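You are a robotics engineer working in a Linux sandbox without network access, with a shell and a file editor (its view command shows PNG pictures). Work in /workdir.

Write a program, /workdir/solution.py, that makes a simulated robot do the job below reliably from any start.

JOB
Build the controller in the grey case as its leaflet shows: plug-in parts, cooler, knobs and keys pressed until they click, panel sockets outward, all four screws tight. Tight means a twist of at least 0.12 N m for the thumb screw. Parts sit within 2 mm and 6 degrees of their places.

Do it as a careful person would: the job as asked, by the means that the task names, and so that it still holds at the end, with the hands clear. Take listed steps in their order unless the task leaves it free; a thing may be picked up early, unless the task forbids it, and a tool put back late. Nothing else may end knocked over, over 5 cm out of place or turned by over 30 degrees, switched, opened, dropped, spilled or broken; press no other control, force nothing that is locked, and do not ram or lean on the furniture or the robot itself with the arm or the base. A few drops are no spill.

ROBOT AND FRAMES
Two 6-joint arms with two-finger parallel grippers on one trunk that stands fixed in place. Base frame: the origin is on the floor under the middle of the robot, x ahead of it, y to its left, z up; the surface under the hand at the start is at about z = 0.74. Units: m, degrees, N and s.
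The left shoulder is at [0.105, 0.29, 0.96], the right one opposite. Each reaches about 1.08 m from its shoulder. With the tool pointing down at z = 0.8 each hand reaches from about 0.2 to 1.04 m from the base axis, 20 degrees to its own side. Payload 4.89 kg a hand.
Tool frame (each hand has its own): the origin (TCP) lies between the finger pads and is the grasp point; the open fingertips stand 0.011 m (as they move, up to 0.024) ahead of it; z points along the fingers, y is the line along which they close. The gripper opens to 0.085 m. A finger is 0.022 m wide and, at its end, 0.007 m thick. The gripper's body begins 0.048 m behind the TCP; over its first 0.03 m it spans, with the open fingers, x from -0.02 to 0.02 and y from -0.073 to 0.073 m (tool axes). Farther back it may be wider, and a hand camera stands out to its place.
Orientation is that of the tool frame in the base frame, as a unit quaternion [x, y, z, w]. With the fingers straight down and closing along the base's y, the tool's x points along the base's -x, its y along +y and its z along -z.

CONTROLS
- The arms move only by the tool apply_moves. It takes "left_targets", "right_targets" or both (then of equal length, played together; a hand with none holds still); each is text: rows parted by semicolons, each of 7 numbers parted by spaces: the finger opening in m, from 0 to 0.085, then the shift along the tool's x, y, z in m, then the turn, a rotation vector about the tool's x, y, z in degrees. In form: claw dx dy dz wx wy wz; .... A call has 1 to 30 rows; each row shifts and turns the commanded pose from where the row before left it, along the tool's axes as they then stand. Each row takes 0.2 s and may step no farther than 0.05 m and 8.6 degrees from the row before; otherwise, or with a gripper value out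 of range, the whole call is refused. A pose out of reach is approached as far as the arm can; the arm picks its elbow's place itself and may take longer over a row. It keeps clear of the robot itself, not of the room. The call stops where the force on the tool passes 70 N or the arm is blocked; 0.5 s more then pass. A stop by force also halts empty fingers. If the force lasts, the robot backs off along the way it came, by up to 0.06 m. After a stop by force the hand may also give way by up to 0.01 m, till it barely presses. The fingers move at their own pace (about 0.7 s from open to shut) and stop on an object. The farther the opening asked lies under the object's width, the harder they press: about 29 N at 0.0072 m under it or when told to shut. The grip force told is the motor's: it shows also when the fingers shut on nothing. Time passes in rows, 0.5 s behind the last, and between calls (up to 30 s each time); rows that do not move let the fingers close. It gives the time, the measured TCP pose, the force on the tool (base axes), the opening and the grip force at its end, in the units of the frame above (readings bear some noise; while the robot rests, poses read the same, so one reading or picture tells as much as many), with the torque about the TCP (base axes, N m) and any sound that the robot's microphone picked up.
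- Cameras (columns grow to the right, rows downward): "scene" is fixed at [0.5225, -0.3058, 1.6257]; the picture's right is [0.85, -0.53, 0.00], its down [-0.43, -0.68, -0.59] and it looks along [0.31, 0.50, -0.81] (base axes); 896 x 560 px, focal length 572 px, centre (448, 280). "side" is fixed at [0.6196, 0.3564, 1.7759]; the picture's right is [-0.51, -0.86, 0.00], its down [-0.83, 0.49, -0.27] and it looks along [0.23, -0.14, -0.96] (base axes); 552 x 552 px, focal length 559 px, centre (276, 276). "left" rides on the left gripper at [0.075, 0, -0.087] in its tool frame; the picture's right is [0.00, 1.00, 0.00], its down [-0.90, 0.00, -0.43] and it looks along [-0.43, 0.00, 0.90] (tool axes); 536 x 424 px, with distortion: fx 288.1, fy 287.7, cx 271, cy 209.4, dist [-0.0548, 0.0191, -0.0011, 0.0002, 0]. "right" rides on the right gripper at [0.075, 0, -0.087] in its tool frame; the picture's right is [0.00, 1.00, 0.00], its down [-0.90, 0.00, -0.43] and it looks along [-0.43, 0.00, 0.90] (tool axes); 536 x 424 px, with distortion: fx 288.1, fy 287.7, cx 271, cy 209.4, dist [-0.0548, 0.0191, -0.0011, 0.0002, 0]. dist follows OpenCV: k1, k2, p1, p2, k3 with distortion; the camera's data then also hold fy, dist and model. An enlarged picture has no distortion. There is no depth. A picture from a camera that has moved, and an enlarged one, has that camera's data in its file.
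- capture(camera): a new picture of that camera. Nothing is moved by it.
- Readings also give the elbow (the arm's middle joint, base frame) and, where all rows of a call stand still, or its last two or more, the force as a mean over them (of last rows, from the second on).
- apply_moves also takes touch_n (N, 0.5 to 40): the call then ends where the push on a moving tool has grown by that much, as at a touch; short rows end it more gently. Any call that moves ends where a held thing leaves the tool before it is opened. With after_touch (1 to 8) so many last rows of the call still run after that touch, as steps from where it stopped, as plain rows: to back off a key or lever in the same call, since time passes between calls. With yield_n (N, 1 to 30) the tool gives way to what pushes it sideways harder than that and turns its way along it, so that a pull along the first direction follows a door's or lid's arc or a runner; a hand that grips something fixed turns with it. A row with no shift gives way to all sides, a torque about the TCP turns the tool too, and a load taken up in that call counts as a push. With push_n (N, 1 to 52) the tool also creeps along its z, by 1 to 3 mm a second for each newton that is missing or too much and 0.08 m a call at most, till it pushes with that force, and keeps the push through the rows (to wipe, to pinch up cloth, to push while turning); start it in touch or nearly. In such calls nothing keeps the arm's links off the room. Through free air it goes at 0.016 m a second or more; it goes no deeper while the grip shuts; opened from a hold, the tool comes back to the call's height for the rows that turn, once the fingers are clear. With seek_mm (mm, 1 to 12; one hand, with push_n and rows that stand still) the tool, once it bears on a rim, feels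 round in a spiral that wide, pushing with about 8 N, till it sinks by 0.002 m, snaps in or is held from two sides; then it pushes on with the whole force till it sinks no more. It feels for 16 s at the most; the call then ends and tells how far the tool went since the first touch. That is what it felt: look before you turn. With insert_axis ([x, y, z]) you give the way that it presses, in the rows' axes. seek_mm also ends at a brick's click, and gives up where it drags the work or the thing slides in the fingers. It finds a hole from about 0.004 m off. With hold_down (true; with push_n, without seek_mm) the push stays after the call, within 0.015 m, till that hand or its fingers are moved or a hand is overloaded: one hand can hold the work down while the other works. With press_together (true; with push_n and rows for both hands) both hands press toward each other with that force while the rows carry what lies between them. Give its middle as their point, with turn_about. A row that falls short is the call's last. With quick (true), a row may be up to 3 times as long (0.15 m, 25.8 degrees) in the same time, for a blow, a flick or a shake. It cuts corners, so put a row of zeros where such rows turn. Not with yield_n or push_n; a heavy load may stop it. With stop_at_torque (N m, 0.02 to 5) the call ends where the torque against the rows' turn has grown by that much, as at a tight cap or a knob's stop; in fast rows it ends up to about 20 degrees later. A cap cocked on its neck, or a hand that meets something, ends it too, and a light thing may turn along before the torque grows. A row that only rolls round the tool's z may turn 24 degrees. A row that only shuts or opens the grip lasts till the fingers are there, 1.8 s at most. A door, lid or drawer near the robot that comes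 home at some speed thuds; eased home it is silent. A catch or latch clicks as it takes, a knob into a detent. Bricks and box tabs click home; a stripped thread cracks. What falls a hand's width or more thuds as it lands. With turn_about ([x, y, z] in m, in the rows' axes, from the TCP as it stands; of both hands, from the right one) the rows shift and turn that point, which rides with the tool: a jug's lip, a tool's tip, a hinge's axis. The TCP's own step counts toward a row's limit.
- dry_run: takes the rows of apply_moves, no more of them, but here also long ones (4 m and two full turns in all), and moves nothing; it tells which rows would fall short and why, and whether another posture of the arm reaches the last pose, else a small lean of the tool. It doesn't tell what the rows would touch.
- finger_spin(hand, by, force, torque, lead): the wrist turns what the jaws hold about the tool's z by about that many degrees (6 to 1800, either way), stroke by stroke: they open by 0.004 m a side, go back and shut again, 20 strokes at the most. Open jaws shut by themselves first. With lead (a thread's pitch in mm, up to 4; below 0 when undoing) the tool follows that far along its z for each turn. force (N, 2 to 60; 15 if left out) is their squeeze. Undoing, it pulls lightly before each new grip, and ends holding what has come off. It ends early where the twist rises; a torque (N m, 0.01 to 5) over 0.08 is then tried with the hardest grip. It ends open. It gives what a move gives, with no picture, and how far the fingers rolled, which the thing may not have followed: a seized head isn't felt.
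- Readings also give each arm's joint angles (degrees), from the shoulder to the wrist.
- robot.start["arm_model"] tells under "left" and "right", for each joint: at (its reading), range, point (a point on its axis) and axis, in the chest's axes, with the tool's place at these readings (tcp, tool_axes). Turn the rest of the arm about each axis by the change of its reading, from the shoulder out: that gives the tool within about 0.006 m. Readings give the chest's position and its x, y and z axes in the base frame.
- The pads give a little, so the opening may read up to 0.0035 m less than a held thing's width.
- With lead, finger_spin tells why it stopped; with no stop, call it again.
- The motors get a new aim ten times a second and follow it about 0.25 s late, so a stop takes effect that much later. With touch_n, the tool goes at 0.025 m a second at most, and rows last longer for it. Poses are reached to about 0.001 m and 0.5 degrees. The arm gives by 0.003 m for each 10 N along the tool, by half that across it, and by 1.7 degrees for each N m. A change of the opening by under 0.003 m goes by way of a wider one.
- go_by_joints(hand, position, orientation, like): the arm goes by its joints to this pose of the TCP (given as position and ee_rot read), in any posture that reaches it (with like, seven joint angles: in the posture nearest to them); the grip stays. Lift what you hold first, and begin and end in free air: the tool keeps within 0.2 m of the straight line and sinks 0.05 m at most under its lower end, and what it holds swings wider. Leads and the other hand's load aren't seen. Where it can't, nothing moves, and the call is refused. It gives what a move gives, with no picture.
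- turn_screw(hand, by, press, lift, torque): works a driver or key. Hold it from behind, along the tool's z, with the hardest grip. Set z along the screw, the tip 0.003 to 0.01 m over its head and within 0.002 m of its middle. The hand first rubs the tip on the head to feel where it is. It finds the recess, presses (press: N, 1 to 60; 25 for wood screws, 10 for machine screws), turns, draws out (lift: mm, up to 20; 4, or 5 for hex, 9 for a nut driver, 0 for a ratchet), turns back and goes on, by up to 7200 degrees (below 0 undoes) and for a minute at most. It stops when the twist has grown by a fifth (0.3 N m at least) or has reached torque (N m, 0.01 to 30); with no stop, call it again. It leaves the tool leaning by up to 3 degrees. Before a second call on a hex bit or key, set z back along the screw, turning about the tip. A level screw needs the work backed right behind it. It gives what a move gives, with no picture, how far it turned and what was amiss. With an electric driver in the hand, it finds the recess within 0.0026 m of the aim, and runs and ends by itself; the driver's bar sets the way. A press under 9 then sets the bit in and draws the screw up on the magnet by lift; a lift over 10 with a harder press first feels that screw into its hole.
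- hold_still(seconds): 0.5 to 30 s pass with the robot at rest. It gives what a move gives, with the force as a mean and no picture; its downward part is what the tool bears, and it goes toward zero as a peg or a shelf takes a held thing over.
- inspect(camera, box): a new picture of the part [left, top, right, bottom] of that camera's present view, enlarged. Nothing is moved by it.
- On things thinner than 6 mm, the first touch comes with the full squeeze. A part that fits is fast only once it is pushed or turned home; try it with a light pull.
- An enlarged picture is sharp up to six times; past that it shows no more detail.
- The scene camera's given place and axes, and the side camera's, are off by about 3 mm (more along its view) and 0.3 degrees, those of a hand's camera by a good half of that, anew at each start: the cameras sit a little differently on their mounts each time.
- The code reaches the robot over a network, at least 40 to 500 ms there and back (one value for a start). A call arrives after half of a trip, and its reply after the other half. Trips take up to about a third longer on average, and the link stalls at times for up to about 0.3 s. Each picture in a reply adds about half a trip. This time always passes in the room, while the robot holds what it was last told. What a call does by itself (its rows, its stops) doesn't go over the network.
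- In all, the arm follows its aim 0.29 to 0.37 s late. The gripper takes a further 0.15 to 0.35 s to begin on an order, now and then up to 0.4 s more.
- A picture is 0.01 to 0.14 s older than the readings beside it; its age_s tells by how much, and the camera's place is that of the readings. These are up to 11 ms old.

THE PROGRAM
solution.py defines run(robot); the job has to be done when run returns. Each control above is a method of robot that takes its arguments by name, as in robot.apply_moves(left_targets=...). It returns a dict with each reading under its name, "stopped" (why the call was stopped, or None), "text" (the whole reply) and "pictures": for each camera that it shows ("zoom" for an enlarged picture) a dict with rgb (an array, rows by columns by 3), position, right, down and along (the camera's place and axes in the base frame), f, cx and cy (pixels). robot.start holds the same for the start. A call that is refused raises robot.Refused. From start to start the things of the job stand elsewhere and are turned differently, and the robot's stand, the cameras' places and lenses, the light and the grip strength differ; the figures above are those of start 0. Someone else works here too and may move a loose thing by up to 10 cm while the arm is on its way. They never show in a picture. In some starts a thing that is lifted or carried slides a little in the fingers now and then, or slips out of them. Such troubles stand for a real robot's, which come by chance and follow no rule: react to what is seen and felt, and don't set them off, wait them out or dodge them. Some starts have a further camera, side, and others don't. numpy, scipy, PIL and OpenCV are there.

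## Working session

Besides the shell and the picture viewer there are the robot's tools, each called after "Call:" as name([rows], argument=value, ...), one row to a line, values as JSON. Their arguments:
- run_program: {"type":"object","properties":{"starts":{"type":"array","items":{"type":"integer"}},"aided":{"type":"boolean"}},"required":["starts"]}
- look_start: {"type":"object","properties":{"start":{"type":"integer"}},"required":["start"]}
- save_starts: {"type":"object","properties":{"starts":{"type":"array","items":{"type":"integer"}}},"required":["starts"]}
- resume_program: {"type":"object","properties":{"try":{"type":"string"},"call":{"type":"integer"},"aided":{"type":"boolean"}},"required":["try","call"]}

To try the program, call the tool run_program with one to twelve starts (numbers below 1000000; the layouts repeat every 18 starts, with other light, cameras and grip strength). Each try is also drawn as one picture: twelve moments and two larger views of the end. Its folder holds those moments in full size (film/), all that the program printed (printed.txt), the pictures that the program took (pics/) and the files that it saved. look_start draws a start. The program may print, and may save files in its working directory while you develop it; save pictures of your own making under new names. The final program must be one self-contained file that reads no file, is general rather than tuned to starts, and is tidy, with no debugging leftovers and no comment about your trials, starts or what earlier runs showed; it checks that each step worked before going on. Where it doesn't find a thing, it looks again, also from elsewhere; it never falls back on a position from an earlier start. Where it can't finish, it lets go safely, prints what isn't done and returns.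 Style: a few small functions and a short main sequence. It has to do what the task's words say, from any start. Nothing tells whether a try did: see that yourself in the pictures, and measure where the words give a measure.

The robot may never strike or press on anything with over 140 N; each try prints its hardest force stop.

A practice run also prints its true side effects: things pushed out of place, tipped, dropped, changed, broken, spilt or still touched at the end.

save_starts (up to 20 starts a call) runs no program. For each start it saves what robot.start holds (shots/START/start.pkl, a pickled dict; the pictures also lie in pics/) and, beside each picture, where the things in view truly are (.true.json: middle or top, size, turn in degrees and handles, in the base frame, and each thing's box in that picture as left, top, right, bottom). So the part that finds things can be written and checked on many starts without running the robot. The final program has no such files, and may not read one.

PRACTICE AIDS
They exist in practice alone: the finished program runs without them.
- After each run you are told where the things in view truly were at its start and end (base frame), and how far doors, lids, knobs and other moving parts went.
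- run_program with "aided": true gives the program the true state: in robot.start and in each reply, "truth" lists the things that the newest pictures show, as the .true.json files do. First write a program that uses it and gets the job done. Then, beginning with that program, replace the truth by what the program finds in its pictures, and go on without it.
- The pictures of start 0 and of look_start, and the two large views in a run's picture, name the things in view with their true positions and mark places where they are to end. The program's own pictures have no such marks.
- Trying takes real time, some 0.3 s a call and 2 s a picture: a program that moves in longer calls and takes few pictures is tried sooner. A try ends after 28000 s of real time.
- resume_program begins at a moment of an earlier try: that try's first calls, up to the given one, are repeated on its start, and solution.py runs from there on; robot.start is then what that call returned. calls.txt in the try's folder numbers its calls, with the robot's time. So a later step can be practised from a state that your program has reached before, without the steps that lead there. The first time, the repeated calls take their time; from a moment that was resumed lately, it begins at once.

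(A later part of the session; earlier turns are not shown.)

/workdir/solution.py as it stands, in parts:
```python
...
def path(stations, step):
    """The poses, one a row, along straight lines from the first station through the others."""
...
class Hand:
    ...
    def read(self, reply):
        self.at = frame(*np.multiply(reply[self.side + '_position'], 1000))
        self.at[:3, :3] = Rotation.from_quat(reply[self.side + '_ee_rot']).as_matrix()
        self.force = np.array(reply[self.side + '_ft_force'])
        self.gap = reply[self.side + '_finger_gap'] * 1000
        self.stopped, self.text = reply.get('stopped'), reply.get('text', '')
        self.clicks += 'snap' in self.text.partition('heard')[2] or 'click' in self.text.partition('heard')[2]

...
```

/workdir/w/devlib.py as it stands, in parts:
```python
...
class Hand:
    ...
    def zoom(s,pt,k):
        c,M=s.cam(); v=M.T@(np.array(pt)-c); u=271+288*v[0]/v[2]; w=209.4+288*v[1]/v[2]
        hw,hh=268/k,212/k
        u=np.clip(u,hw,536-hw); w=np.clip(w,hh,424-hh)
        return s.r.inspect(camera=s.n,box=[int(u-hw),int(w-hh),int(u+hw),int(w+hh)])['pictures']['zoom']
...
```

Call:
run_program(starts=[130,131,132,133,134,135,136,137,138,139])

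```text
start 130: the program ran to its end; ended at 1882 s after 751 calls; force stops 0; side effects: none; picture: runs/045_start130/film.png
truly, at the start (base frame, m): controller case middle [0.816, 0.204, 0.764], turned -95.0 degrees; main board middle [0.67, 0.447, 0.78], turned -78.0 degrees; case fan middle [0.964, 0.394, 0.763], turned -103.0 degrees; input panel middle [0.925, -0.039, 0.764], turned -79.0 degrees; output panel middle [0.968, -0.031, 0.764], turned -79.0 degrees; controller cover middle [0.704, -0.088, 0.764], turned -75.0 degrees; plug-in relay middle [0.933, 0.5, 0.761], turned -13.0 degrees; power brick middle [0.922, 0.453, 0.759], turned -103.0 degrees; radio card middle [0.986, 0.488, 0.761], turned -103.0 degrees; input card middle [0.975, 0.441, 0.761], turned 77.0 degrees; backup battery middle [0.912, 0.406, 0.762], turned -103.0 degrees; processor cooler middle [0.874, 0.503, 0.764], turned -103.0 degrees; key cap middle [0.863, 0.453, 0.759], turned -103.0 degrees; key cap middle [0.854, 0.416, 0.759], turned -103.0 degrees; thumb screw middle [0.86, 0.037, 0.754], turned -79.0 degrees; thumb screw middle [0.867, 0.003, 0.754], turned -79.0 degrees
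truly, at the end (base frame, m): controller case middle [0.682, 0.196, 0.764], turned -90.0 degrees; main board middle [0.682, 0.196, 0.777], turned -90.0 degrees; case fan middle [0.683, 0.105, 0.766], turned -90.0 degrees; input panel middle [0.61, 0.195, 0.767], turned -90.0 degrees; output panel middle [0.755, 0.196, 0.767], turned -90.0 degrees; controller cover middle [0.682, 0.196, 0.798], turned -90.0 degrees; plug-in relay middle [0.678, 0.252, 0.768], turned -89.0 degrees; power brick middle [0.714, 0.253, 0.766], turned -90.0 degrees; radio card middle [0.713, 0.212, 0.768], turned -90.0 degrees; input card middle [0.713, 0.18, 0.768], turned 90.0 degrees; backup battery middle [0.714, 0.143, 0.769], turned -90.0 degrees; processor cooler middle [0.677, 0.144, 0.766], turned -90.0 degrees; key cap middle [0.646, 0.213, 0.8], turned -88.0 degrees; key cap middle [0.646, 0.179, 0.8], turned -90.0 degrees; thumb screw middle [0.742, 0.288, 0.793], turned 88.0 degrees; thumb screw middle [0.623, 0.104, 0.793], turned -108.0 degrees

start 131: the program ran to its end; ended at 2199 s after 825 calls; force stops 0; side effects: none; picture: runs/045_start131/film.png
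truly, at the start (base frame, m): controller case middle [0.892, 0.187, 0.764], turned -105.0 degrees; main board middle [0.707, 0.425, 0.78], turned -81.0 degrees; case fan middle [0.941, 0.401, 0.763], turned -96.0 degrees; input panel middle [0.883, -0.095, 0.764], turned -87.0 degrees; output panel middle [0.927, -0.093, 0.764], turned -87.0 degrees; controller cover middle [0.688, -0.105, 0.764], turned -96.0 degrees; plug-in relay middle [0.897, 0.502, 0.761], turned -6.0 degrees; power brick middle [0.892, 0.454, 0.759], turned -96.0 degrees; radio card middle [0.951, 0.496, 0.761], turned -96.0 degrees; input card middle [0.946, 0.448, 0.761], turned 84.0 degrees; backup battery middle [0.888, 0.406, 0.762], turned -96.0 degrees; processor cooler middle [0.839, 0.498, 0.764], turned -96.0 degrees; key cap middle [0.833, 0.446, 0.759], turned -96.0 degrees; key cap middle [0.829, 0.408, 0.759], turned -96.0 degrees; thumb screw middle [0.829, -0.011, 0.754], turned -87.0 degrees; thumb screw middle [0.831, -0.045, 0.754], turned -87.0 degrees
truly, at the end (base frame, m): controller case middle [0.681, 0.172, 0.764], turned -89.0 degrees; main board middle [0.681, 0.172, 0.777], turned -89.0 degrees; case fan middle [0.682, 0.081, 0.766], turned -90.0 degrees; input panel middle [0.609, 0.171, 0.767], turned -89.0 degrees; output panel middle [0.754, 0.173, 0.767], turned -89.0 degrees; controller cover middle [0.681, 0.172, 0.798], turned -89.0 degrees; plug-in relay middle [0.676, 0.228, 0.769], turned -90.0 degrees; power brick middle [0.712, 0.228, 0.767], turned -89.0 degrees; radio card middle [0.712, 0.188, 0.768], turned -89.0 degrees; input card middle [0.712, 0.156, 0.768], turned 90.0 degrees; backup battery middle [0.713, 0.118, 0.77], turned -90.0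 degrees; processor cooler middle [0.676, 0.12, 0.766], turned -90.0 degrees; key cap middle [0.645, 0.189, 0.8], turned -23.0 degrees; key cap middle [0.645, 0.155, 0.8], turned -88.0 degrees; thumb screw middle [0.741, 0.265, 0.793], turned -120.0 degrees; thumb screw middle [0.622, 0.08, 0.793], turned -108.0 degrees

start 132: the program ran to its end; ended at 1919 s after 752 calls; force stops 0; side effects: none; picture: runs/045_start132/film.png
truly, at the start (base frame, m): controller case middle [0.897, 0.179, 0.764], turned -65.0 degrees; main board middle [0.664, 0.396, 0.78], turned -83.0 degrees; case fan middle [0.941, 0.431, 0.763], turned -72.0 degrees; input panel middle [0.943, -0.089, 0.764], turned -97.0 degrees; output panel middle [0.987, -0.094, 0.764], turned -97.0 degrees; controller cover middle [0.754, -0.094, 0.764], turned -87.0 degrees; plug-in relay middle [0.859, 0.505, 0.761], turned 18.0 degrees; power brick middle [0.875, 0.46, 0.759], turned -72.0 degrees; radio card middle [0.911, 0.522, 0.761], turned -72.0 degrees; input card middle [0.926, 0.477, 0.761], turned 108.0 degrees; backup battery middle [0.89, 0.414, 0.762], turned -72.0 degrees; processor cooler middle [0.808, 0.477, 0.764], turned -72.0 degrees; key cap middle [0.824, 0.428, 0.759], turned -72.0 degrees; key cap middle [0.836, 0.392, 0.759], turned -72.0 degrees; thumb screw middle [0.905, 0.003, 0.754], turned -97.0 degrees; thumb screw middle [0.901, -0.03, 0.754], turned -97.0 degrees
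truly, at the end (base frame, m): controller case middle [0.683, 0.164, 0.764], turned -89.0 degrees; main board middle [0.683, 0.164, 0.777], turned -89.0 degrees; case fan middle [0.684, 0.073, 0.766], turned -89.0 degrees; input panel middle [0.61, 0.163, 0.767], turned -89.0 degrees; output panel middle [0.755, 0.165, 0.767], turned -89.0 degrees; controller cover middle [0.683, 0.163, 0.798], turned -89.0 degrees; plug-in relay middle [0.678, 0.22, 0.768], turned -89.0 degrees; power brick middle [0.714, 0.221, 0.766], turned -89.0 degrees; radio card middle [0.714, 0.181, 0.768], turned -89.0 degrees; input card middle [0.714, 0.149, 0.768], turned 91.0 degrees; backup battery middle [0.716, 0.111, 0.769], turned -89.0 degrees; processor cooler middle [0.679, 0.112, 0.766], turned -89.0 degrees; key cap middle [0.647, 0.181, 0.8], turned -88.0 degrees; key cap middle [0.647, 0.147, 0.8], turned -88.0 degrees; thumb screw middle [0.741, 0.257, 0.793], turned -73.0 degrees; thumb screw middle [0.624, 0.071, 0.793], turned -110.0 degrees

start 133: the program ran to its end; ended at 1836 s after 695 calls; force stops 0; side effects: none; picture: runs/045_start133/film.png
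truly, at the start (base frame, m): controller case middle [0.875, 0.18, 0.764], turned -104.0 degrees; main board middle [0.67, 0.494, 0.78], turned -94.0 degrees; case fan middle [0.933, 0.402, 0.763], turned -97.0 degrees; input panel middle [0.945, -0.097, 0.764], turned -98.0 degrees; output panel middle [0.988, -0.103, 0.764], turned -98.0 degrees; controller cover middle [0.706, -0.083, 0.764], turned -72.0 degrees; plug-in relay middle [0.892, 0.504, 0.761], turned -7.0 degrees; power brick middle [0.886, 0.457, 0.759], turned -97.0 degrees; radio card middle [0.945, 0.498, 0.761], turned -97.0 degrees; input card middle [0.939, 0.45, 0.761], turned 83.0 degrees; backup battery middle [0.88, 0.409, 0.762], turned -97.0 degrees; processor cooler middle [0.833, 0.501, 0.764], turned -97.0 degrees; key cap middle [0.826, 0.45, 0.759], turned -97.0 degrees; key cap middle [0.822, 0.412, 0.759], turned -97.0 degrees; thumb screw middle [0.908, -0.004, 0.754], turned -98.0 degrees; thumb screw middle [0.903, -0.038, 0.754], turned -98.0 degrees
truly, at the end (base frame, m): controller case middle [0.683, 0.221, 0.764], turned -90.0 degrees; main board middle [0.683, 0.222, 0.777], turned -90.0 degrees; case fan middle [0.682, 0.131, 0.766], turned -90.0 degrees; input panel middle [0.61, 0.222, 0.767], turned -90.0 degrees; output panel middle [0.755, 0.221, 0.767], turned -90.0 degrees; controller cover middle [0.683, 0.222, 0.798], turned -90.0 degrees; plug-in relay middle [0.679, 0.278, 0.768], turned -90.0 degrees; power brick middle [0.715, 0.277, 0.766], turned -91.0 degrees; radio card middle [0.714, 0.238, 0.769], turned -90.0 degrees; input card middle [0.714, 0.206, 0.768], turned 90.0 degrees; backup battery middle [0.715, 0.168, 0.769], turned -90.0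 degrees; processor cooler middle [0.678, 0.17, 0.766], turned -90.0 degrees; key cap middle [0.647, 0.239, 0.8], turned -87.0 degrees; key cap middle [0.647, 0.205, 0.8], turned -90.0 degrees; thumb screw middle [0.743, 0.313, 0.793], turned -107.0 degrees; thumb screw middle [0.622, 0.13, 0.793], turned -102.0 degrees

start 134: the program ran to its end; ended at 1916 s after 786 calls; force stops 0; side effects: none; picture: runs/045_start134/film.png
truly, at the start (base frame, m): controller case middle [0.839, 0.214, 0.764], turned -82.0 degrees; main board middle [0.664, 0.397, 0.78], turned -92.0 degrees; case fan middle [0.939, 0.389, 0.763], turned -115.0 degrees; input panel middle [0.903, -0.093, 0.764], turned -92.0 degrees; output panel middle [0.946, -0.095, 0.764], turned -92.0 degrees; controller cover middle [0.71, -0.108, 0.764], turned -96.0 degrees; plug-in relay middle [0.93, 0.498, 0.761], turned -25.0 degrees; power brick middle [0.91, 0.455, 0.759], turned -115.0 degrees; radio card middle [0.979, 0.476, 0.761], turned -115.0 degrees; input card middle [0.959, 0.432, 0.761], turned 65.0 degrees; backup battery middle [0.89, 0.411, 0.762], turned -115.0 degrees; processor cooler middle [0.873, 0.513, 0.764], turned -115.0 degrees; key cap middle [0.852, 0.466, 0.759], turned -115.0 degrees; key cap middle [0.836, 0.432, 0.759], turned -115.0 degrees; thumb screw middle [0.857, -0.004, 0.754], turned -92.0 degrees; thumb screw middle [0.856, -0.038, 0.754], turned -92.0 degrees
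truly, at the end (base frame, m): controller case middle [0.684, 0.159, 0.764], turned -89.0 degrees; main board middle [0.684, 0.159, 0.777], turned -89.0 degrees; case fan middle [0.685, 0.068, 0.766], turned -89.0 degrees; input panel middle [0.611, 0.157, 0.767], turned -89.0 degrees; output panel middle [0.756, 0.16, 0.767], turned -89.0 degrees; controller cover middle [0.684, 0.159, 0.798], turned -89.0 degrees; plug-in relay middle [0.679, 0.215, 0.769], turned -89.0 degrees; power brick middle [0.715, 0.216, 0.767], turned -89.0 degrees; radio card middle [0.715, 0.176, 0.768], turned -89.0 degrees; input card middle [0.715, 0.144, 0.768], turned 91.0 degrees; backup battery middle [0.717, 0.106, 0.77], turned -90.0 degrees; processor cooler middle [0.68, 0.107, 0.766], turned -89.0 degrees; key cap middle [0.648, 0.176, 0.8], turned -89.0 degrees; key cap middle [0.648, 0.142, 0.8], turned -90.0 degrees; thumb screw middle [0.742, 0.252, 0.793], turned -108.0 degrees; thumb screw middle [0.625, 0.066, 0.793], turned 93.0 degrees

start 135: the program ran to its end; ended at 2143 s after 849 calls; force stops 0; side effects: none; picture: runs/045_start135/film.png
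truly, at the start (base frame, m): controller case middle [0.875, 0.166, 0.764], turned -84.0 degrees; main board middle [0.668, 0.39, 0.78], turned -79.0 degrees; case fan middle [0.936, 0.326, 0.763], turned -112.0 degrees; input panel middle [0.917, -0.088, 0.764], turned -89.0 degrees; output panel middle [0.961, -0.087, 0.764], turned -89.0 degrees; controller cover middle [0.696, -0.117, 0.764], turned -105.0 degrees; plug-in relay middle [0.922, 0.435, 0.761], turned -22.0 degrees; power brick middle [0.904, 0.391, 0.759], turned -112.0 degrees; radio card middle [0.972, 0.415, 0.761], turned -112.0 degrees; input card middle [0.954, 0.37, 0.761], turned 68.0 degrees; backup battery middle [0.886, 0.346, 0.762], turned -112.0 degrees; processor cooler middle [0.865, 0.448, 0.764], turned -112.0 degrees; key cap middle [0.845, 0.4, 0.759], turned -112.0 degrees; key cap middle [0.831, 0.365, 0.759], turned -112.0 degrees; thumb screw middle [0.867, -0.001, 0.754], turned -89.0 degrees; thumb screw middle [0.867, -0.035, 0.754], turned -89.0 degrees
truly, at the end (base frame, m): controller case middle [0.686, 0.153, 0.764], turned -89.0 degrees; main board middle [0.686, 0.154, 0.777], turned -89.0 degrees; case fan middle [0.687, 0.063, 0.766], turned -89.0 degrees; input panel middle [0.613, 0.153, 0.767], turned -89.0 degrees; output panel middle [0.758, 0.154, 0.767], turned -89.0 degrees; controller cover middle [0.686, 0.154, 0.798], turned -89.0 degrees; plug-in relay middle [0.681, 0.21, 0.768], turned -89.0 degrees; power brick middle [0.717, 0.21, 0.766], turned -89.0 degrees; radio card middle [0.717, 0.17, 0.769], turned -89.0 degrees; input card middle [0.717, 0.138, 0.768], turned 91.0 degrees; backup battery middle [0.719, 0.101, 0.77], turned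 -89.0 degrees; processor cooler middle [0.682, 0.102, 0.766], turned -89.0 degrees; key cap middle [0.65, 0.17, 0.8], turned -88.0 degrees; key cap middle [0.65, 0.136, 0.8], turned -88.0 degrees; thumb screw middle [0.744, 0.246, 0.793], turned -120.0 degrees; thumb screw middle [0.627, 0.061, 0.793], turned -107.0 degrees

start 136: the program ran to its end; ended at 1820 s after 742 calls; force stops 0; side effects: none; picture: runs/045_start136/film.png
truly, at the start (base frame, m): controller case middle [0.884, 0.19, 0.764], turned -78.0 degrees; main board middle [0.687, 0.387, 0.78], turned -110.0 degrees; case fan middle [0.943, 0.391, 0.763], turned -87.0 degrees; input panel middle [0.905, -0.089, 0.764], turned -107.0 degrees; output panel middle [0.946, -0.101, 0.764], turned -107.0 degrees; controller cover middle [0.696, -0.05, 0.764], turned -82.0 degrees; plug-in relay middle [0.884, 0.484, 0.761], turned 3.0 degrees; power brick middle [0.887, 0.436, 0.759], turned -87.0 degrees; radio card middle [0.938, 0.487, 0.761], turned -87.0 degrees; input card middle [0.941, 0.439, 0.761], turned 93.0 degrees; backup battery middle [0.89, 0.388, 0.762], turned -87.0 degrees; processor cooler middle [0.827, 0.47, 0.764], turned -87.0 degrees; key cap middle [0.83, 0.418, 0.759], turned -87.0 degrees; key cap middle [0.832, 0.38, 0.759], turned -87.0 degrees; thumb screw middle [0.883, 0.009, 0.754], turned -107.0 degrees; thumb screw middle [0.873, -0.024, 0.754], turned -107.0 degrees
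truly, at the end (base frame, m): controller case middle [0.682, 0.182, 0.764], turned -89.0 degrees; main board middle [0.683, 0.183, 0.777], turned -90.0 degrees; case fan middle [0.684, 0.092, 0.766], turned -89.0 degrees; input panel middle [0.61, 0.182, 0.767], turned -89.0 degrees; output panel middle [0.755, 0.183, 0.767], turned -89.0 degrees; controller cover middle [0.682, 0.182, 0.798], turned -89.0 degrees; plug-in relay middle [0.678, 0.239, 0.768], turned -90.0 degrees; power brick middle [0.714, 0.239, 0.766], turned -90.0 degrees; radio card middle [0.714, 0.199, 0.768], turned -90.0 degrees; input card middle [0.714, 0.167, 0.768], turned 90.0 degrees; backup battery middle [0.715, 0.129, 0.769], turned -90.0 degrees; processor cooler middle [0.678, 0.131, 0.766], turned -89.0 degrees; key cap middle [0.646, 0.199, 0.8], turned -89.0 degrees; key cap middle [0.647, 0.165, 0.8], turned -89.0 degrees; thumb screw middle [0.742, 0.275, 0.793], turned -165.0 degrees; thumb screw middle [0.623, 0.09, 0.793], turned -110.0 degrees

start 137: the program ran to its end; ended at 2020 s after 815 calls; force stops 0; side effects: none; picture: runs/045_start137/film.png
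truly, at the start (base frame, m): controller case middle [0.879, 0.149, 0.764], turned -90.0 degrees; main board middle [0.668, 0.423, 0.78], turned -82.0 degrees; case fan middle [0.959, 0.383, 0.763], turned -66.0 degrees; input panel middle [0.902, -0.076, 0.764], turned -91.0 degrees; output panel middle [0.945, -0.076, 0.764], turned -91.0 degrees; controller cover middle [0.678, -0.042, 0.764], turned -79.0 degrees; plug-in relay middle [0.871, 0.449, 0.761], turned 24.0 degrees; power brick middle [0.89, 0.405, 0.759], turned -66.0 degrees; radio card middle [0.92, 0.471, 0.761], turned -66.0 degrees; input card middle [0.939, 0.427, 0.761], turned 114.0 degrees; backup battery middle [0.909, 0.361, 0.762], turned -66.0 degrees; processor cooler middle [0.821, 0.416, 0.764], turned -66.0 degrees; key cap middle [0.842, 0.369, 0.759], turned -66.0 degrees; key cap middle [0.858, 0.334, 0.759], turned -66.0 degrees; thumb screw middle [0.854, 0.012, 0.754], turned -91.0 degrees; thumb screw middle [0.853, -0.022, 0.754], turned -91.0 degrees
truly, at the end (base frame, m): controller case middle [0.684, 0.201, 0.764], turned -90.0 degrees; main board middle [0.684, 0.201, 0.777], turned -90.0 degrees; case fan middle [0.685, 0.111, 0.766], turned -90.0 degrees; input panel middle [0.612, 0.2, 0.767], turned -90.0 degrees; output panel middle [0.757, 0.201, 0.767], turned -90.0 degrees; controller cover middle [0.684, 0.201, 0.798], turned -89.0 degrees; plug-in relay middle [0.68, 0.257, 0.769], turned -90.0 degrees; power brick middle [0.716, 0.257, 0.767], turned -90.0 degrees; radio card middle [0.716, 0.217, 0.768], turned -90.0 degrees; input card middle [0.716, 0.185, 0.768], turned 90.0 degrees; backup battery middle [0.717, 0.147, 0.77], turned -90.0 degrees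; processor cooler middle [0.68, 0.149, 0.766], turned -90.0 degrees; key cap middle [0.648, 0.218, 0.8], turned -90.0 degrees; key cap middle [0.648, 0.184, 0.8], turned -92.0 degrees; thumb screw middle [0.743, 0.293, 0.793], turned -103.0 degrees; thumb screw middle [0.625, 0.109, 0.793], turned -115.0 degrees

start 138: the program ran to its end; ended at 1814 s after 784 calls; force stops 0; side effects: none; picture: runs/045_start138/film.png
truly, at the start (base frame, m): controller case middle [0.864, 0.181, 0.764], turned -83.0 degrees; main board middle [0.674, 0.379, 0.78], turned -84.0 degrees; case fan middle [0.92, 0.341, 0.763], turned -106.0 degrees; input panel middle [0.923, -0.101, 0.764], turned -87.0 degrees; output panel middle [0.967, -0.099, 0.764], turned -87.0 degrees; controller cover middle [0.686, -0.071, 0.764], turned -111.0 degrees; plug-in relay middle [0.895, 0.448, 0.761], turned -16.0 degrees; power brick middle [0.881, 0.402, 0.759], turned -106.0 degrees; radio card middle [0.947, 0.433, 0.761], turned -106.0 degrees; input card middle [0.933, 0.387, 0.761], turned 74.0 degrees; backup battery middle [0.868, 0.356, 0.762], turned -106.0 degrees; processor cooler middle [0.837, 0.455, 0.764], turned -106.0 degrees; key cap middle [0.822, 0.405, 0.759], turned -106.0 degrees; key cap middle [0.811, 0.369, 0.759], turned -106.0 degrees; thumb screw middle [0.87, -0.016, 0.754], turned -87.0 degrees; thumb screw middle [0.871, -0.05, 0.754], turned -87.0 degrees
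truly, at the end (base frame, m): controller case middle [0.682, 0.174, 0.764], turned -89.0 degrees; main board middle [0.682, 0.174, 0.777], turned -89.0 degrees; case fan middle [0.683, 0.083, 0.766], turned -89.0 degrees; input panel middle [0.61, 0.173, 0.767], turned -89.0 degrees; output panel middle [0.754, 0.174, 0.767], turned -89.0 degrees; controller cover middle [0.682, 0.173, 0.798], turned -89.0 degrees; plug-in relay middle [0.678, 0.23, 0.769], turned -89.0 degrees; power brick middle [0.714, 0.231, 0.767], turned -89.0 degrees; radio card middle [0.713, 0.19, 0.768], turned -89.0 degrees; input card middle [0.714, 0.158, 0.769], turned 91.0 degrees; backup battery middle [0.715, 0.121, 0.77], turned -89.0 degrees; processor cooler middle [0.678, 0.122, 0.766], turned -89.0 degrees; key cap middle [0.646, 0.191, 0.8], turned -87.0 degrees; key cap middle [0.647, 0.157, 0.8], turned -88.0 degrees; thumb screw middle [0.741, 0.266, 0.793], turned -123.0 degrees; thumb screw middle [0.623, 0.081, 0.793], turned -110.0 degrees

start 139: the program ran to its end; ended at 1925 s after 716 calls; force stops 0; side effects: none; picture: runs/045_start139/film.png
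truly, at the start (base frame, m): controller case middle [0.858, 0.18, 0.764], turned -72.0 degrees; main board middle [0.646, 0.463, 0.78], turned -94.0 degrees; case fan middle [0.965, 0.402, 0.763], turned -75.0 degrees; input panel middle [0.903, -0.085, 0.764], turned -94.0 degrees; output panel middle [0.947, -0.089, 0.764], turned -94.0 degrees; controller cover middle [0.704, -0.104, 0.764], turned -78.0 degrees; plug-in relay middle [0.888, 0.481, 0.761], turned 15.0 degrees; power brick middle [0.901, 0.435, 0.759], turned -75.0 degrees; radio card middle [0.941, 0.495, 0.761], turned -75.0 degrees; input card middle [0.953, 0.449, 0.761], turned 105.0 degrees; backup battery middle [0.913, 0.388, 0.762], turned -75.0 degrees; processor cooler middle [0.835, 0.457, 0.764], turned -75.0 degrees; key cap middle [0.848, 0.406, 0.759], turned -75.0 degrees; key cap middle [0.858, 0.37, 0.759], turned -75.0 degrees; thumb screw middle [0.861, 0.005, 0.754], turned -94.0 degrees; thumb screw middle [0.858, -0.029, 0.754], turned -94.0 degrees
truly, at the end (base frame, m): controller case middle [0.681, 0.194, 0.764], turned -90.0 degrees; main board middle [0.681, 0.195, 0.777], turned -90.0 degrees; case fan middle [0.682, 0.104, 0.766], turned -90.0 degrees; input panel middle [0.609, 0.194, 0.767], turned -90.0 degrees; output panel middle [0.753, 0.195, 0.767], turned -90.0 degrees; controller cover middle [0.681, 0.194, 0.798], turned -90.0 degrees; plug-in relay middle [0.676, 0.251, 0.769], turned -90.0 degrees; power brick middle [0.712, 0.251, 0.766], turned -89.0 degrees; radio card middle [0.711, 0.211, 0.768], turned -90.0 degrees; input card middle [0.712, 0.179, 0.768], turned 90.0 degrees; backup battery middle [0.713, 0.141, 0.769], turned -90.0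 degrees; processor cooler middle [0.676, 0.143, 0.766], turned -90.0 degrees; key cap middle [0.645, 0.211, 0.8], turned -90.0 degrees; key cap middle [0.645, 0.177, 0.8], turned -89.0 degrees; thumb screw middle [0.74, 0.287, 0.793], turned -123.0 degrees; thumb screw middle [0.622, 0.102, 0.793], turned -112.0 degrees
```

```bash
cd /workdir; cmp solution.py w/final_045.py && echo same; for i in 130 131 132 133 134 135 136 137 138 139; do echo "$i: $(cat runs/045_start$i/printed.txt | head -c 300)"; done; ls runs/045_start131 runs/045_start131/film; grep -n -i "key\b\|KEY" s/c_model.py; python - <<'EOF'
from PIL import Image
print(Image.open('runs/045_start131/film.png').size)
EOF
```

```text
same
130: 
131: 
132: 
133: 
134: 
135: 
136: 
137: 
138: 
139: 
runs/045_start131:
calls.txt
film
film.png
pics
printed.txt
solution.py

runs/045_start131/film:
00_0s.png
01_61s.png
02_109s.png
03_178s.png
04_282s.png
05_437s.png
06_605s.png
07_792s.png
08_1037s.png
09_1381s.png
10_1789s.png
11_2199s.png
45:KEY = drum(0, 0, 7.2, -12.7, 0, 0.3) + circle(0, 0, -4.2, 7.5) + circle(0, 0, -12.7, 3.1, 1)
161:        part(f'{colour} key', colour, KEY, (left, frame(x, -50, 13.1)), cover, frame(shaft, -36, 14), 15, 9, 7, ALL_ROUND)
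(1280, 1000)
```

View /workdir/runs/045_start131/film.png

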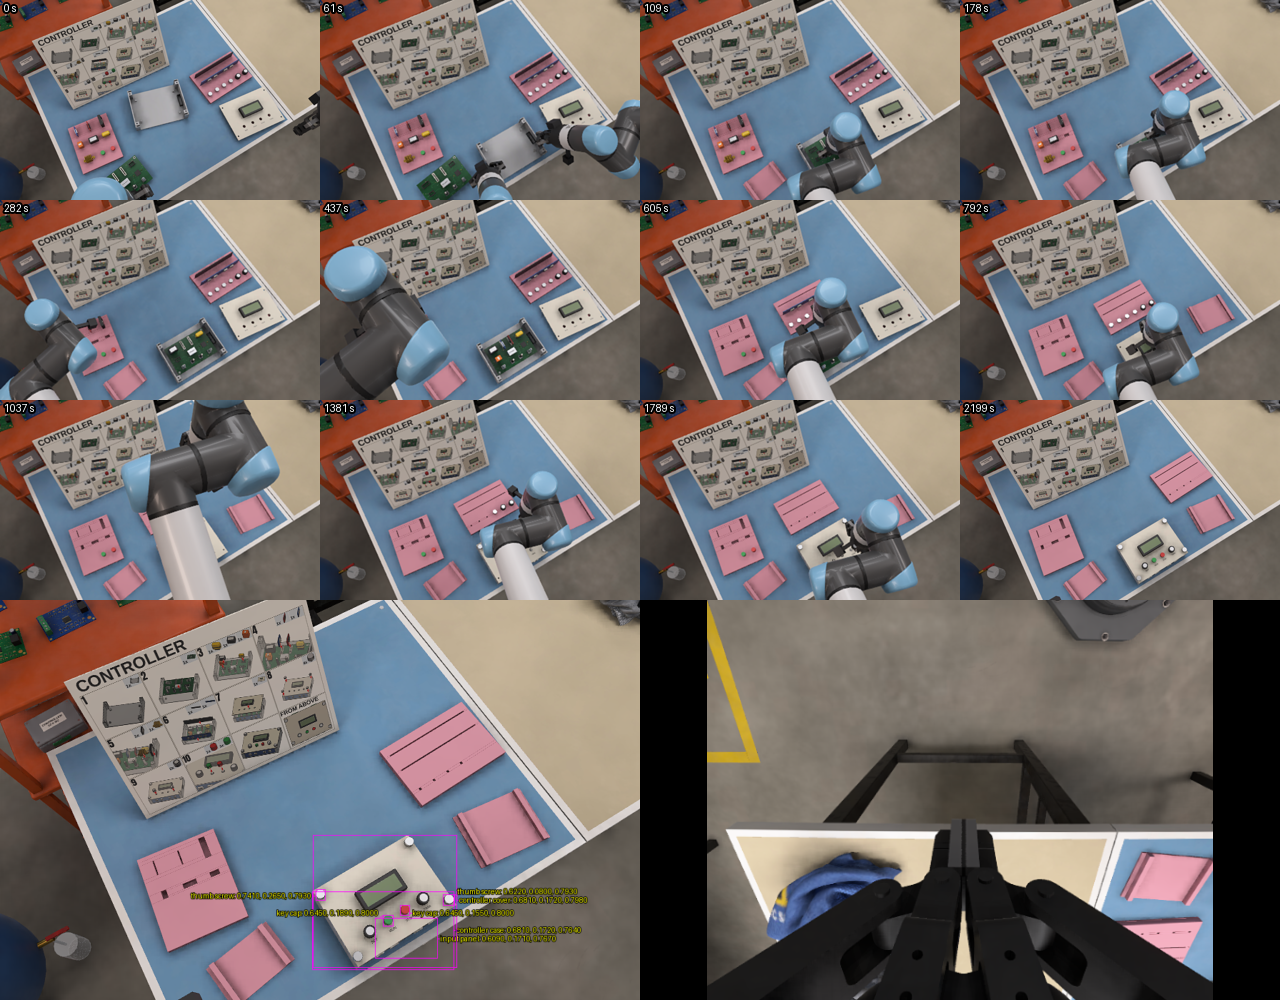

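```bash
cd /workdir && python - <<'EOF'
from PIL import Image, ImageDraw
import glob, json, numpy as np
W=Image.new('RGB',(1792,840+280))
for k,i in enumerate(range(130,140)):
    f=sorted(glob.glob(f'runs/045_start{i}/film/11_*'))[0]
    im=Image.open(f).convert('RGB'); 
    im=im.resize((597,373)); ImageDraw.Draw(im).text((5,5),str(i),fill='yellow')
    if k<9: W.paste(im,((k%3)*597,(k//3)*373))
    else: im.save('w/end139.png')
W.save('w/ends045.png')
print(Image.open(f).size)
p=sorted(glob.glob('runs/045_start131/pics/*'))
print(len(p), p[-12:])
EOF
tail -5 runs/045_start131/calls.txt
```

```text
(640, 400)
360 ['runs/045_start131/pics/851_zoom.json', 'runs/045_start131/pics/851_zoom.png', 'runs/045_start131/pics/853_zoom.json', 'runs/045_start131/pics/853_zoom.png', 'runs/045_start131/pics/862_zoom.json', 'runs/045_start131/pics/862_zoom.png', 'runs/045_start131/pics/865_zoom.json', 'runs/045_start131/pics/865_zoom.png', 'runs/045_start131/pics/866_zoom.json', 'runs/045_start131/pics/866_zoom.png', 'runs/045_start131/pics/881_zoom.json', 'runs/045_start131/pics/881_zoom.png']
821 2186.3 s apply_moves
822 2187.5 s apply_moves
823 2189.3 s apply_moves
824 2193.3 s apply_moves
825 2198.7 s apply_moves
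```

View /workdir/w/ends045.png

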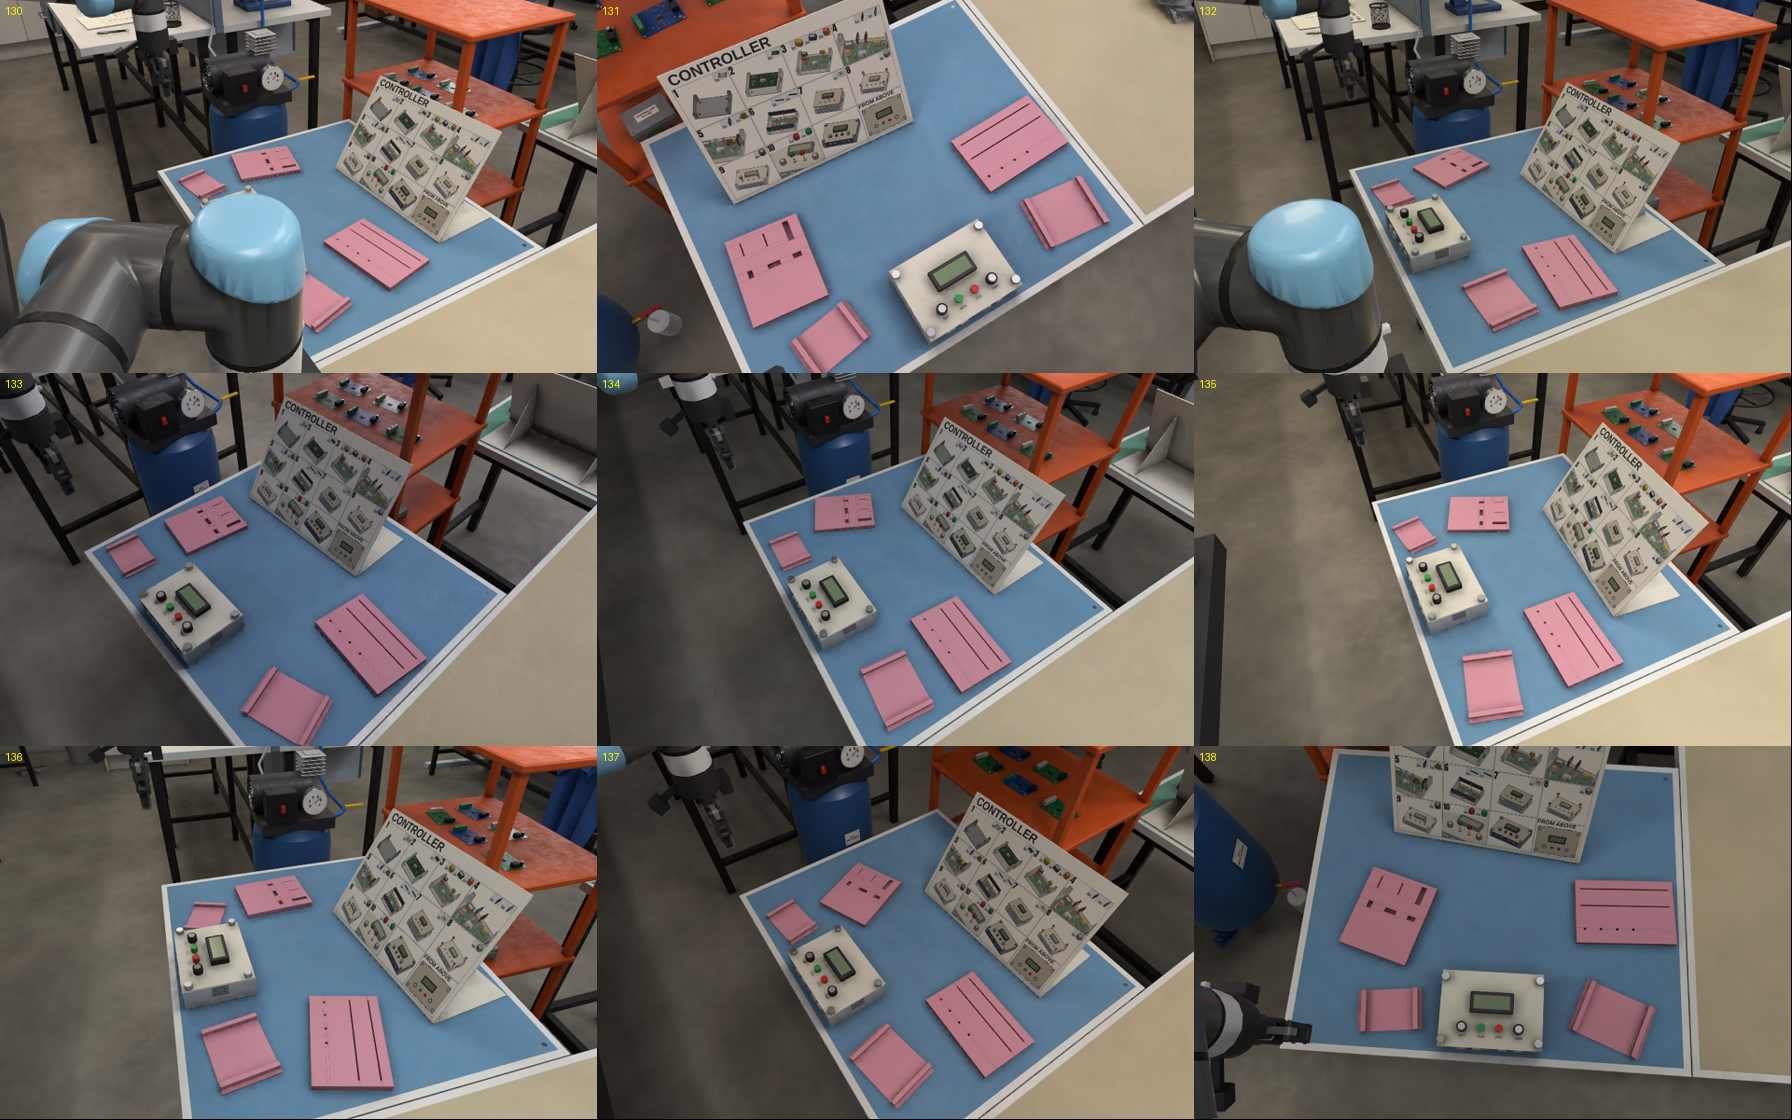

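View /workdir/w/end139.png

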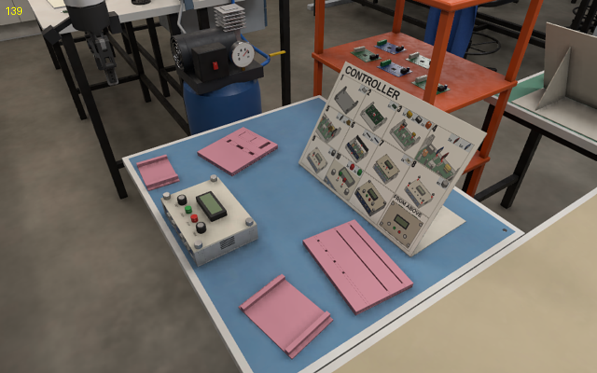

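```bash
cd /workdir && python - <<'EOF'
from PIL import Image, ImageDraw
import glob, os
num=lambda f:int(os.path.basename(f).split('_')[0])
W=Image.new('RGB',(1800,1425))
a=sorted(glob.glob('runs/045_start130/pics/*zoom.png'),key=num)[-5:]
b=sorted(glob.glob('runs/045_start131/pics/*zoom.png'),key=num)[-20:]
for k,f in enumerate(a+b):
    im=Image.open(f).convert('RGB').resize((360,285)); ImageDraw.Draw(im).text((5,5),f[9:],fill='yellow'); W.paste(im,((k%5)*360,(k//5)*285))
W.save('w/last045.png')
for i in range(130,140):
    print(i, len(glob.glob(f'runs/045_start{i}/pics/*zoom.png')), open(f'runs/045_start{i}/calls.txt').read().count('finger_spin'))
EOF
grep -nE "note\(|open\(|pickle|truth|imwrite" solution.py; grep -n "print(" solution.py; cmp solution.py runs/045_start131/solution.py && echo same
```

```text
130 148 12
131 176 12
132 146 12
133 146 12
134 148 12
135 181 12
136 146 12
137 156 12
138 146 12
139 148 12
1624:        print(f'Stopped: {reason}. Not built in:', ', '.join(p.name for p in bench.parts if p.base is not p.host))
1628:        print(f'Not cleared away: {reason}.')
same
```

View /workdir/w/last045.png

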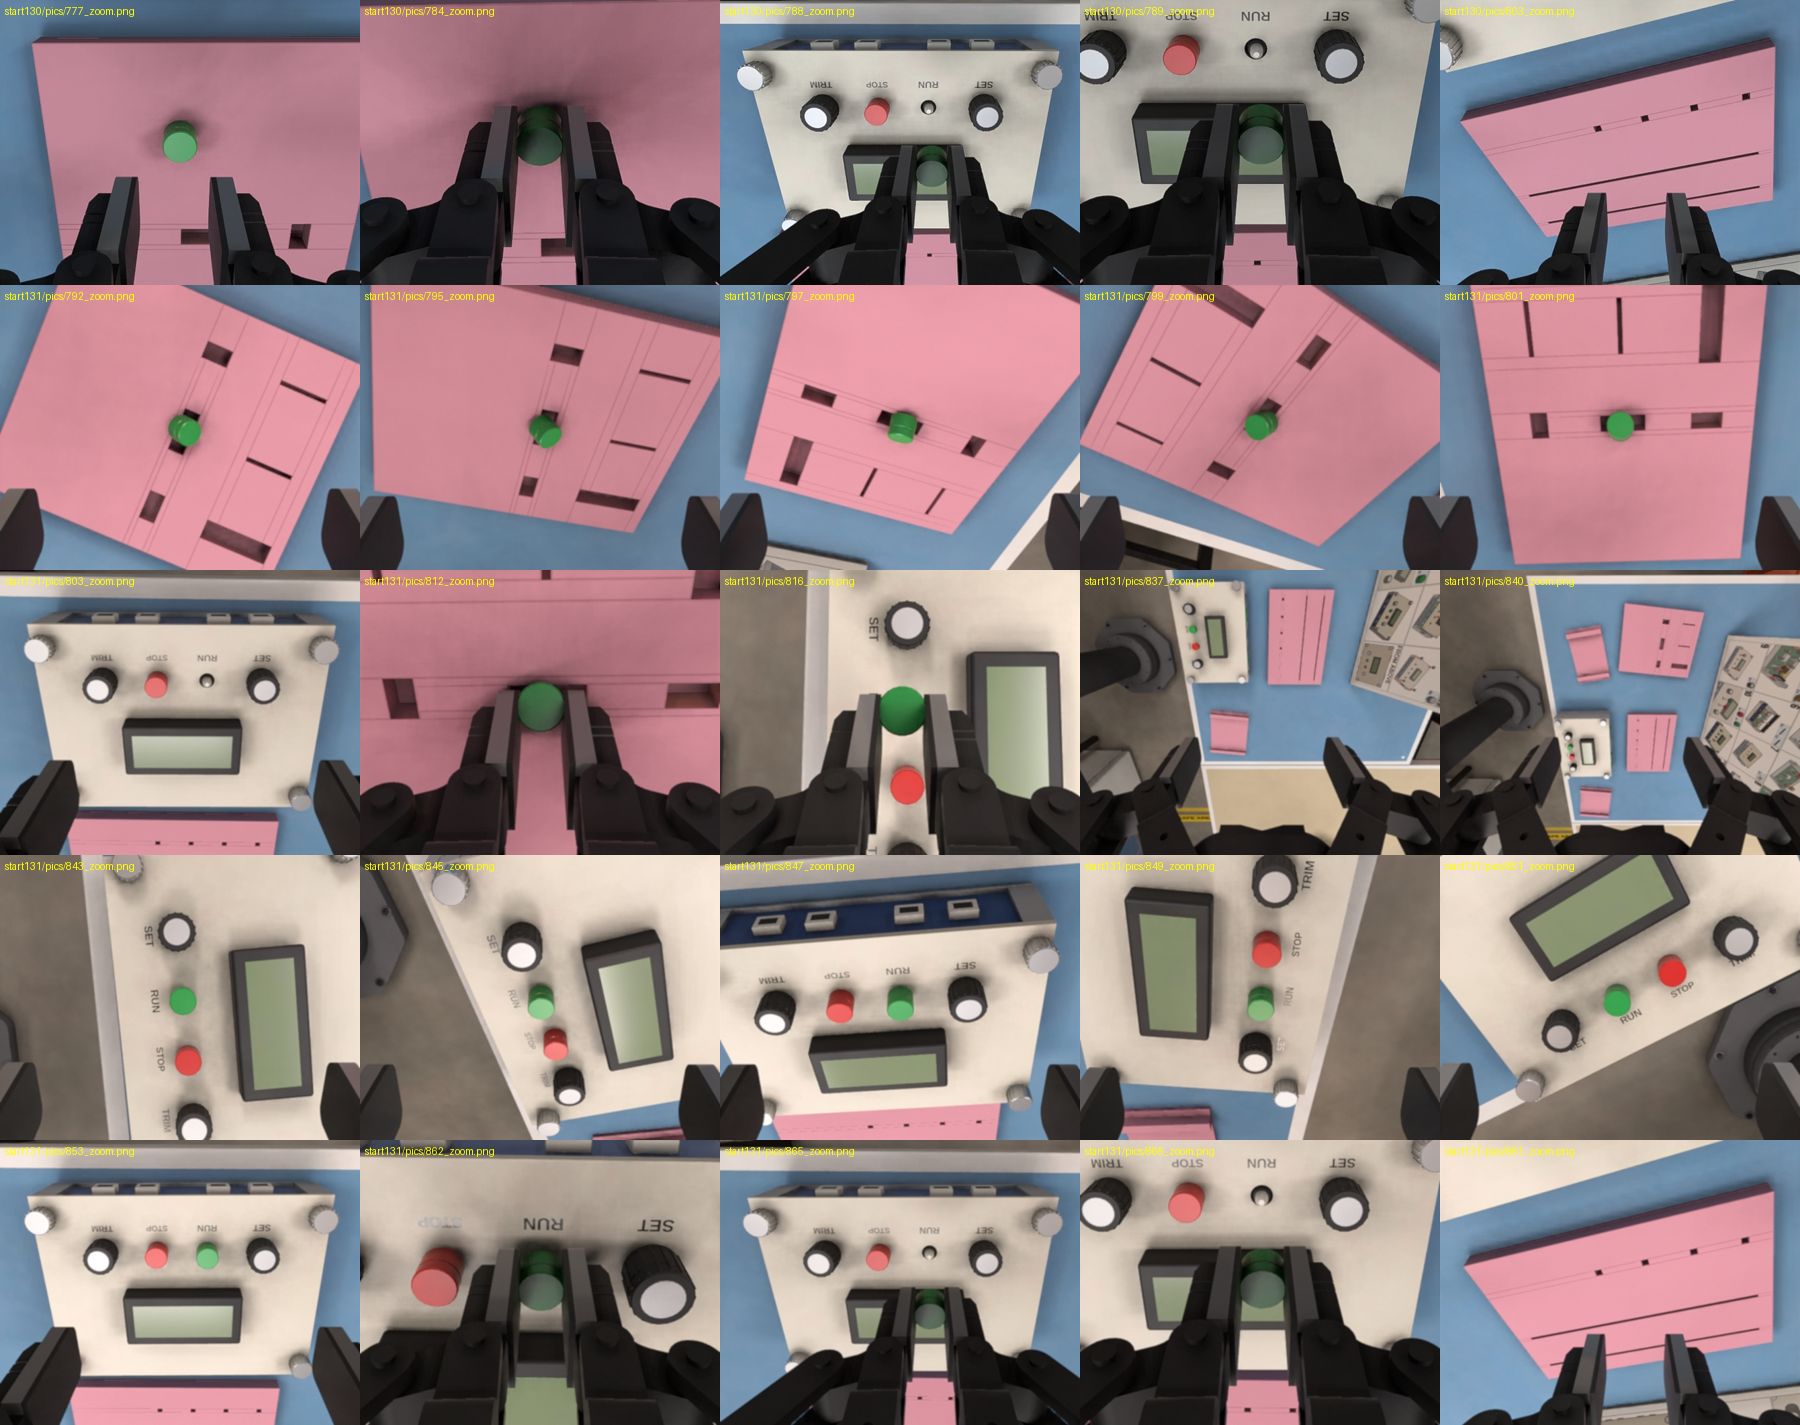

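```bash
cd /workdir && python - <<'EOF'
from PIL import Image, ImageDraw
import glob, os, json, numpy as np
num=lambda f:int(os.path.basename(f).split('_')[0])
rows=[]
for i in range(130,140):
    fs=sorted(glob.glob(f'runs/045_start{i}/pics/*zoom.png'),key=num); n=np.array([num(f) for f in fs]); d=np.diff(n)
    k=12; hits=[]
    while k<len(d)-5:
        if (d[k:k+6]<=3).all():
            hits.append(k); 
            while k<len(d) and d[k]<=3: k+=1
        k+=1
    print(i,[n[h] for h in hits])
    rows+=[fs[h-3:h+5] for h in hits]
W=Image.new('RGB',(8*240,190*len(rows)))
for r,row in enumerate(rows):
    for c,f in enumerate(row):
        im=Image.open(f).convert('RGB').resize((240,190)); ImageDraw.Draw(im).text((3,3),f[14:],fill='yellow'); W.paste(im,(c*240,r*190))
W.save('w/search045.png'); print(W.size)
EOF
```

```text
130 []
131 [np.int64(765), np.int64(837)]
132 []
133 []
134 []
135 [np.int64(65), np.int64(361)]
136 []
137 [np.int64(489)]
138 []
139 []
(1920, 950)
```

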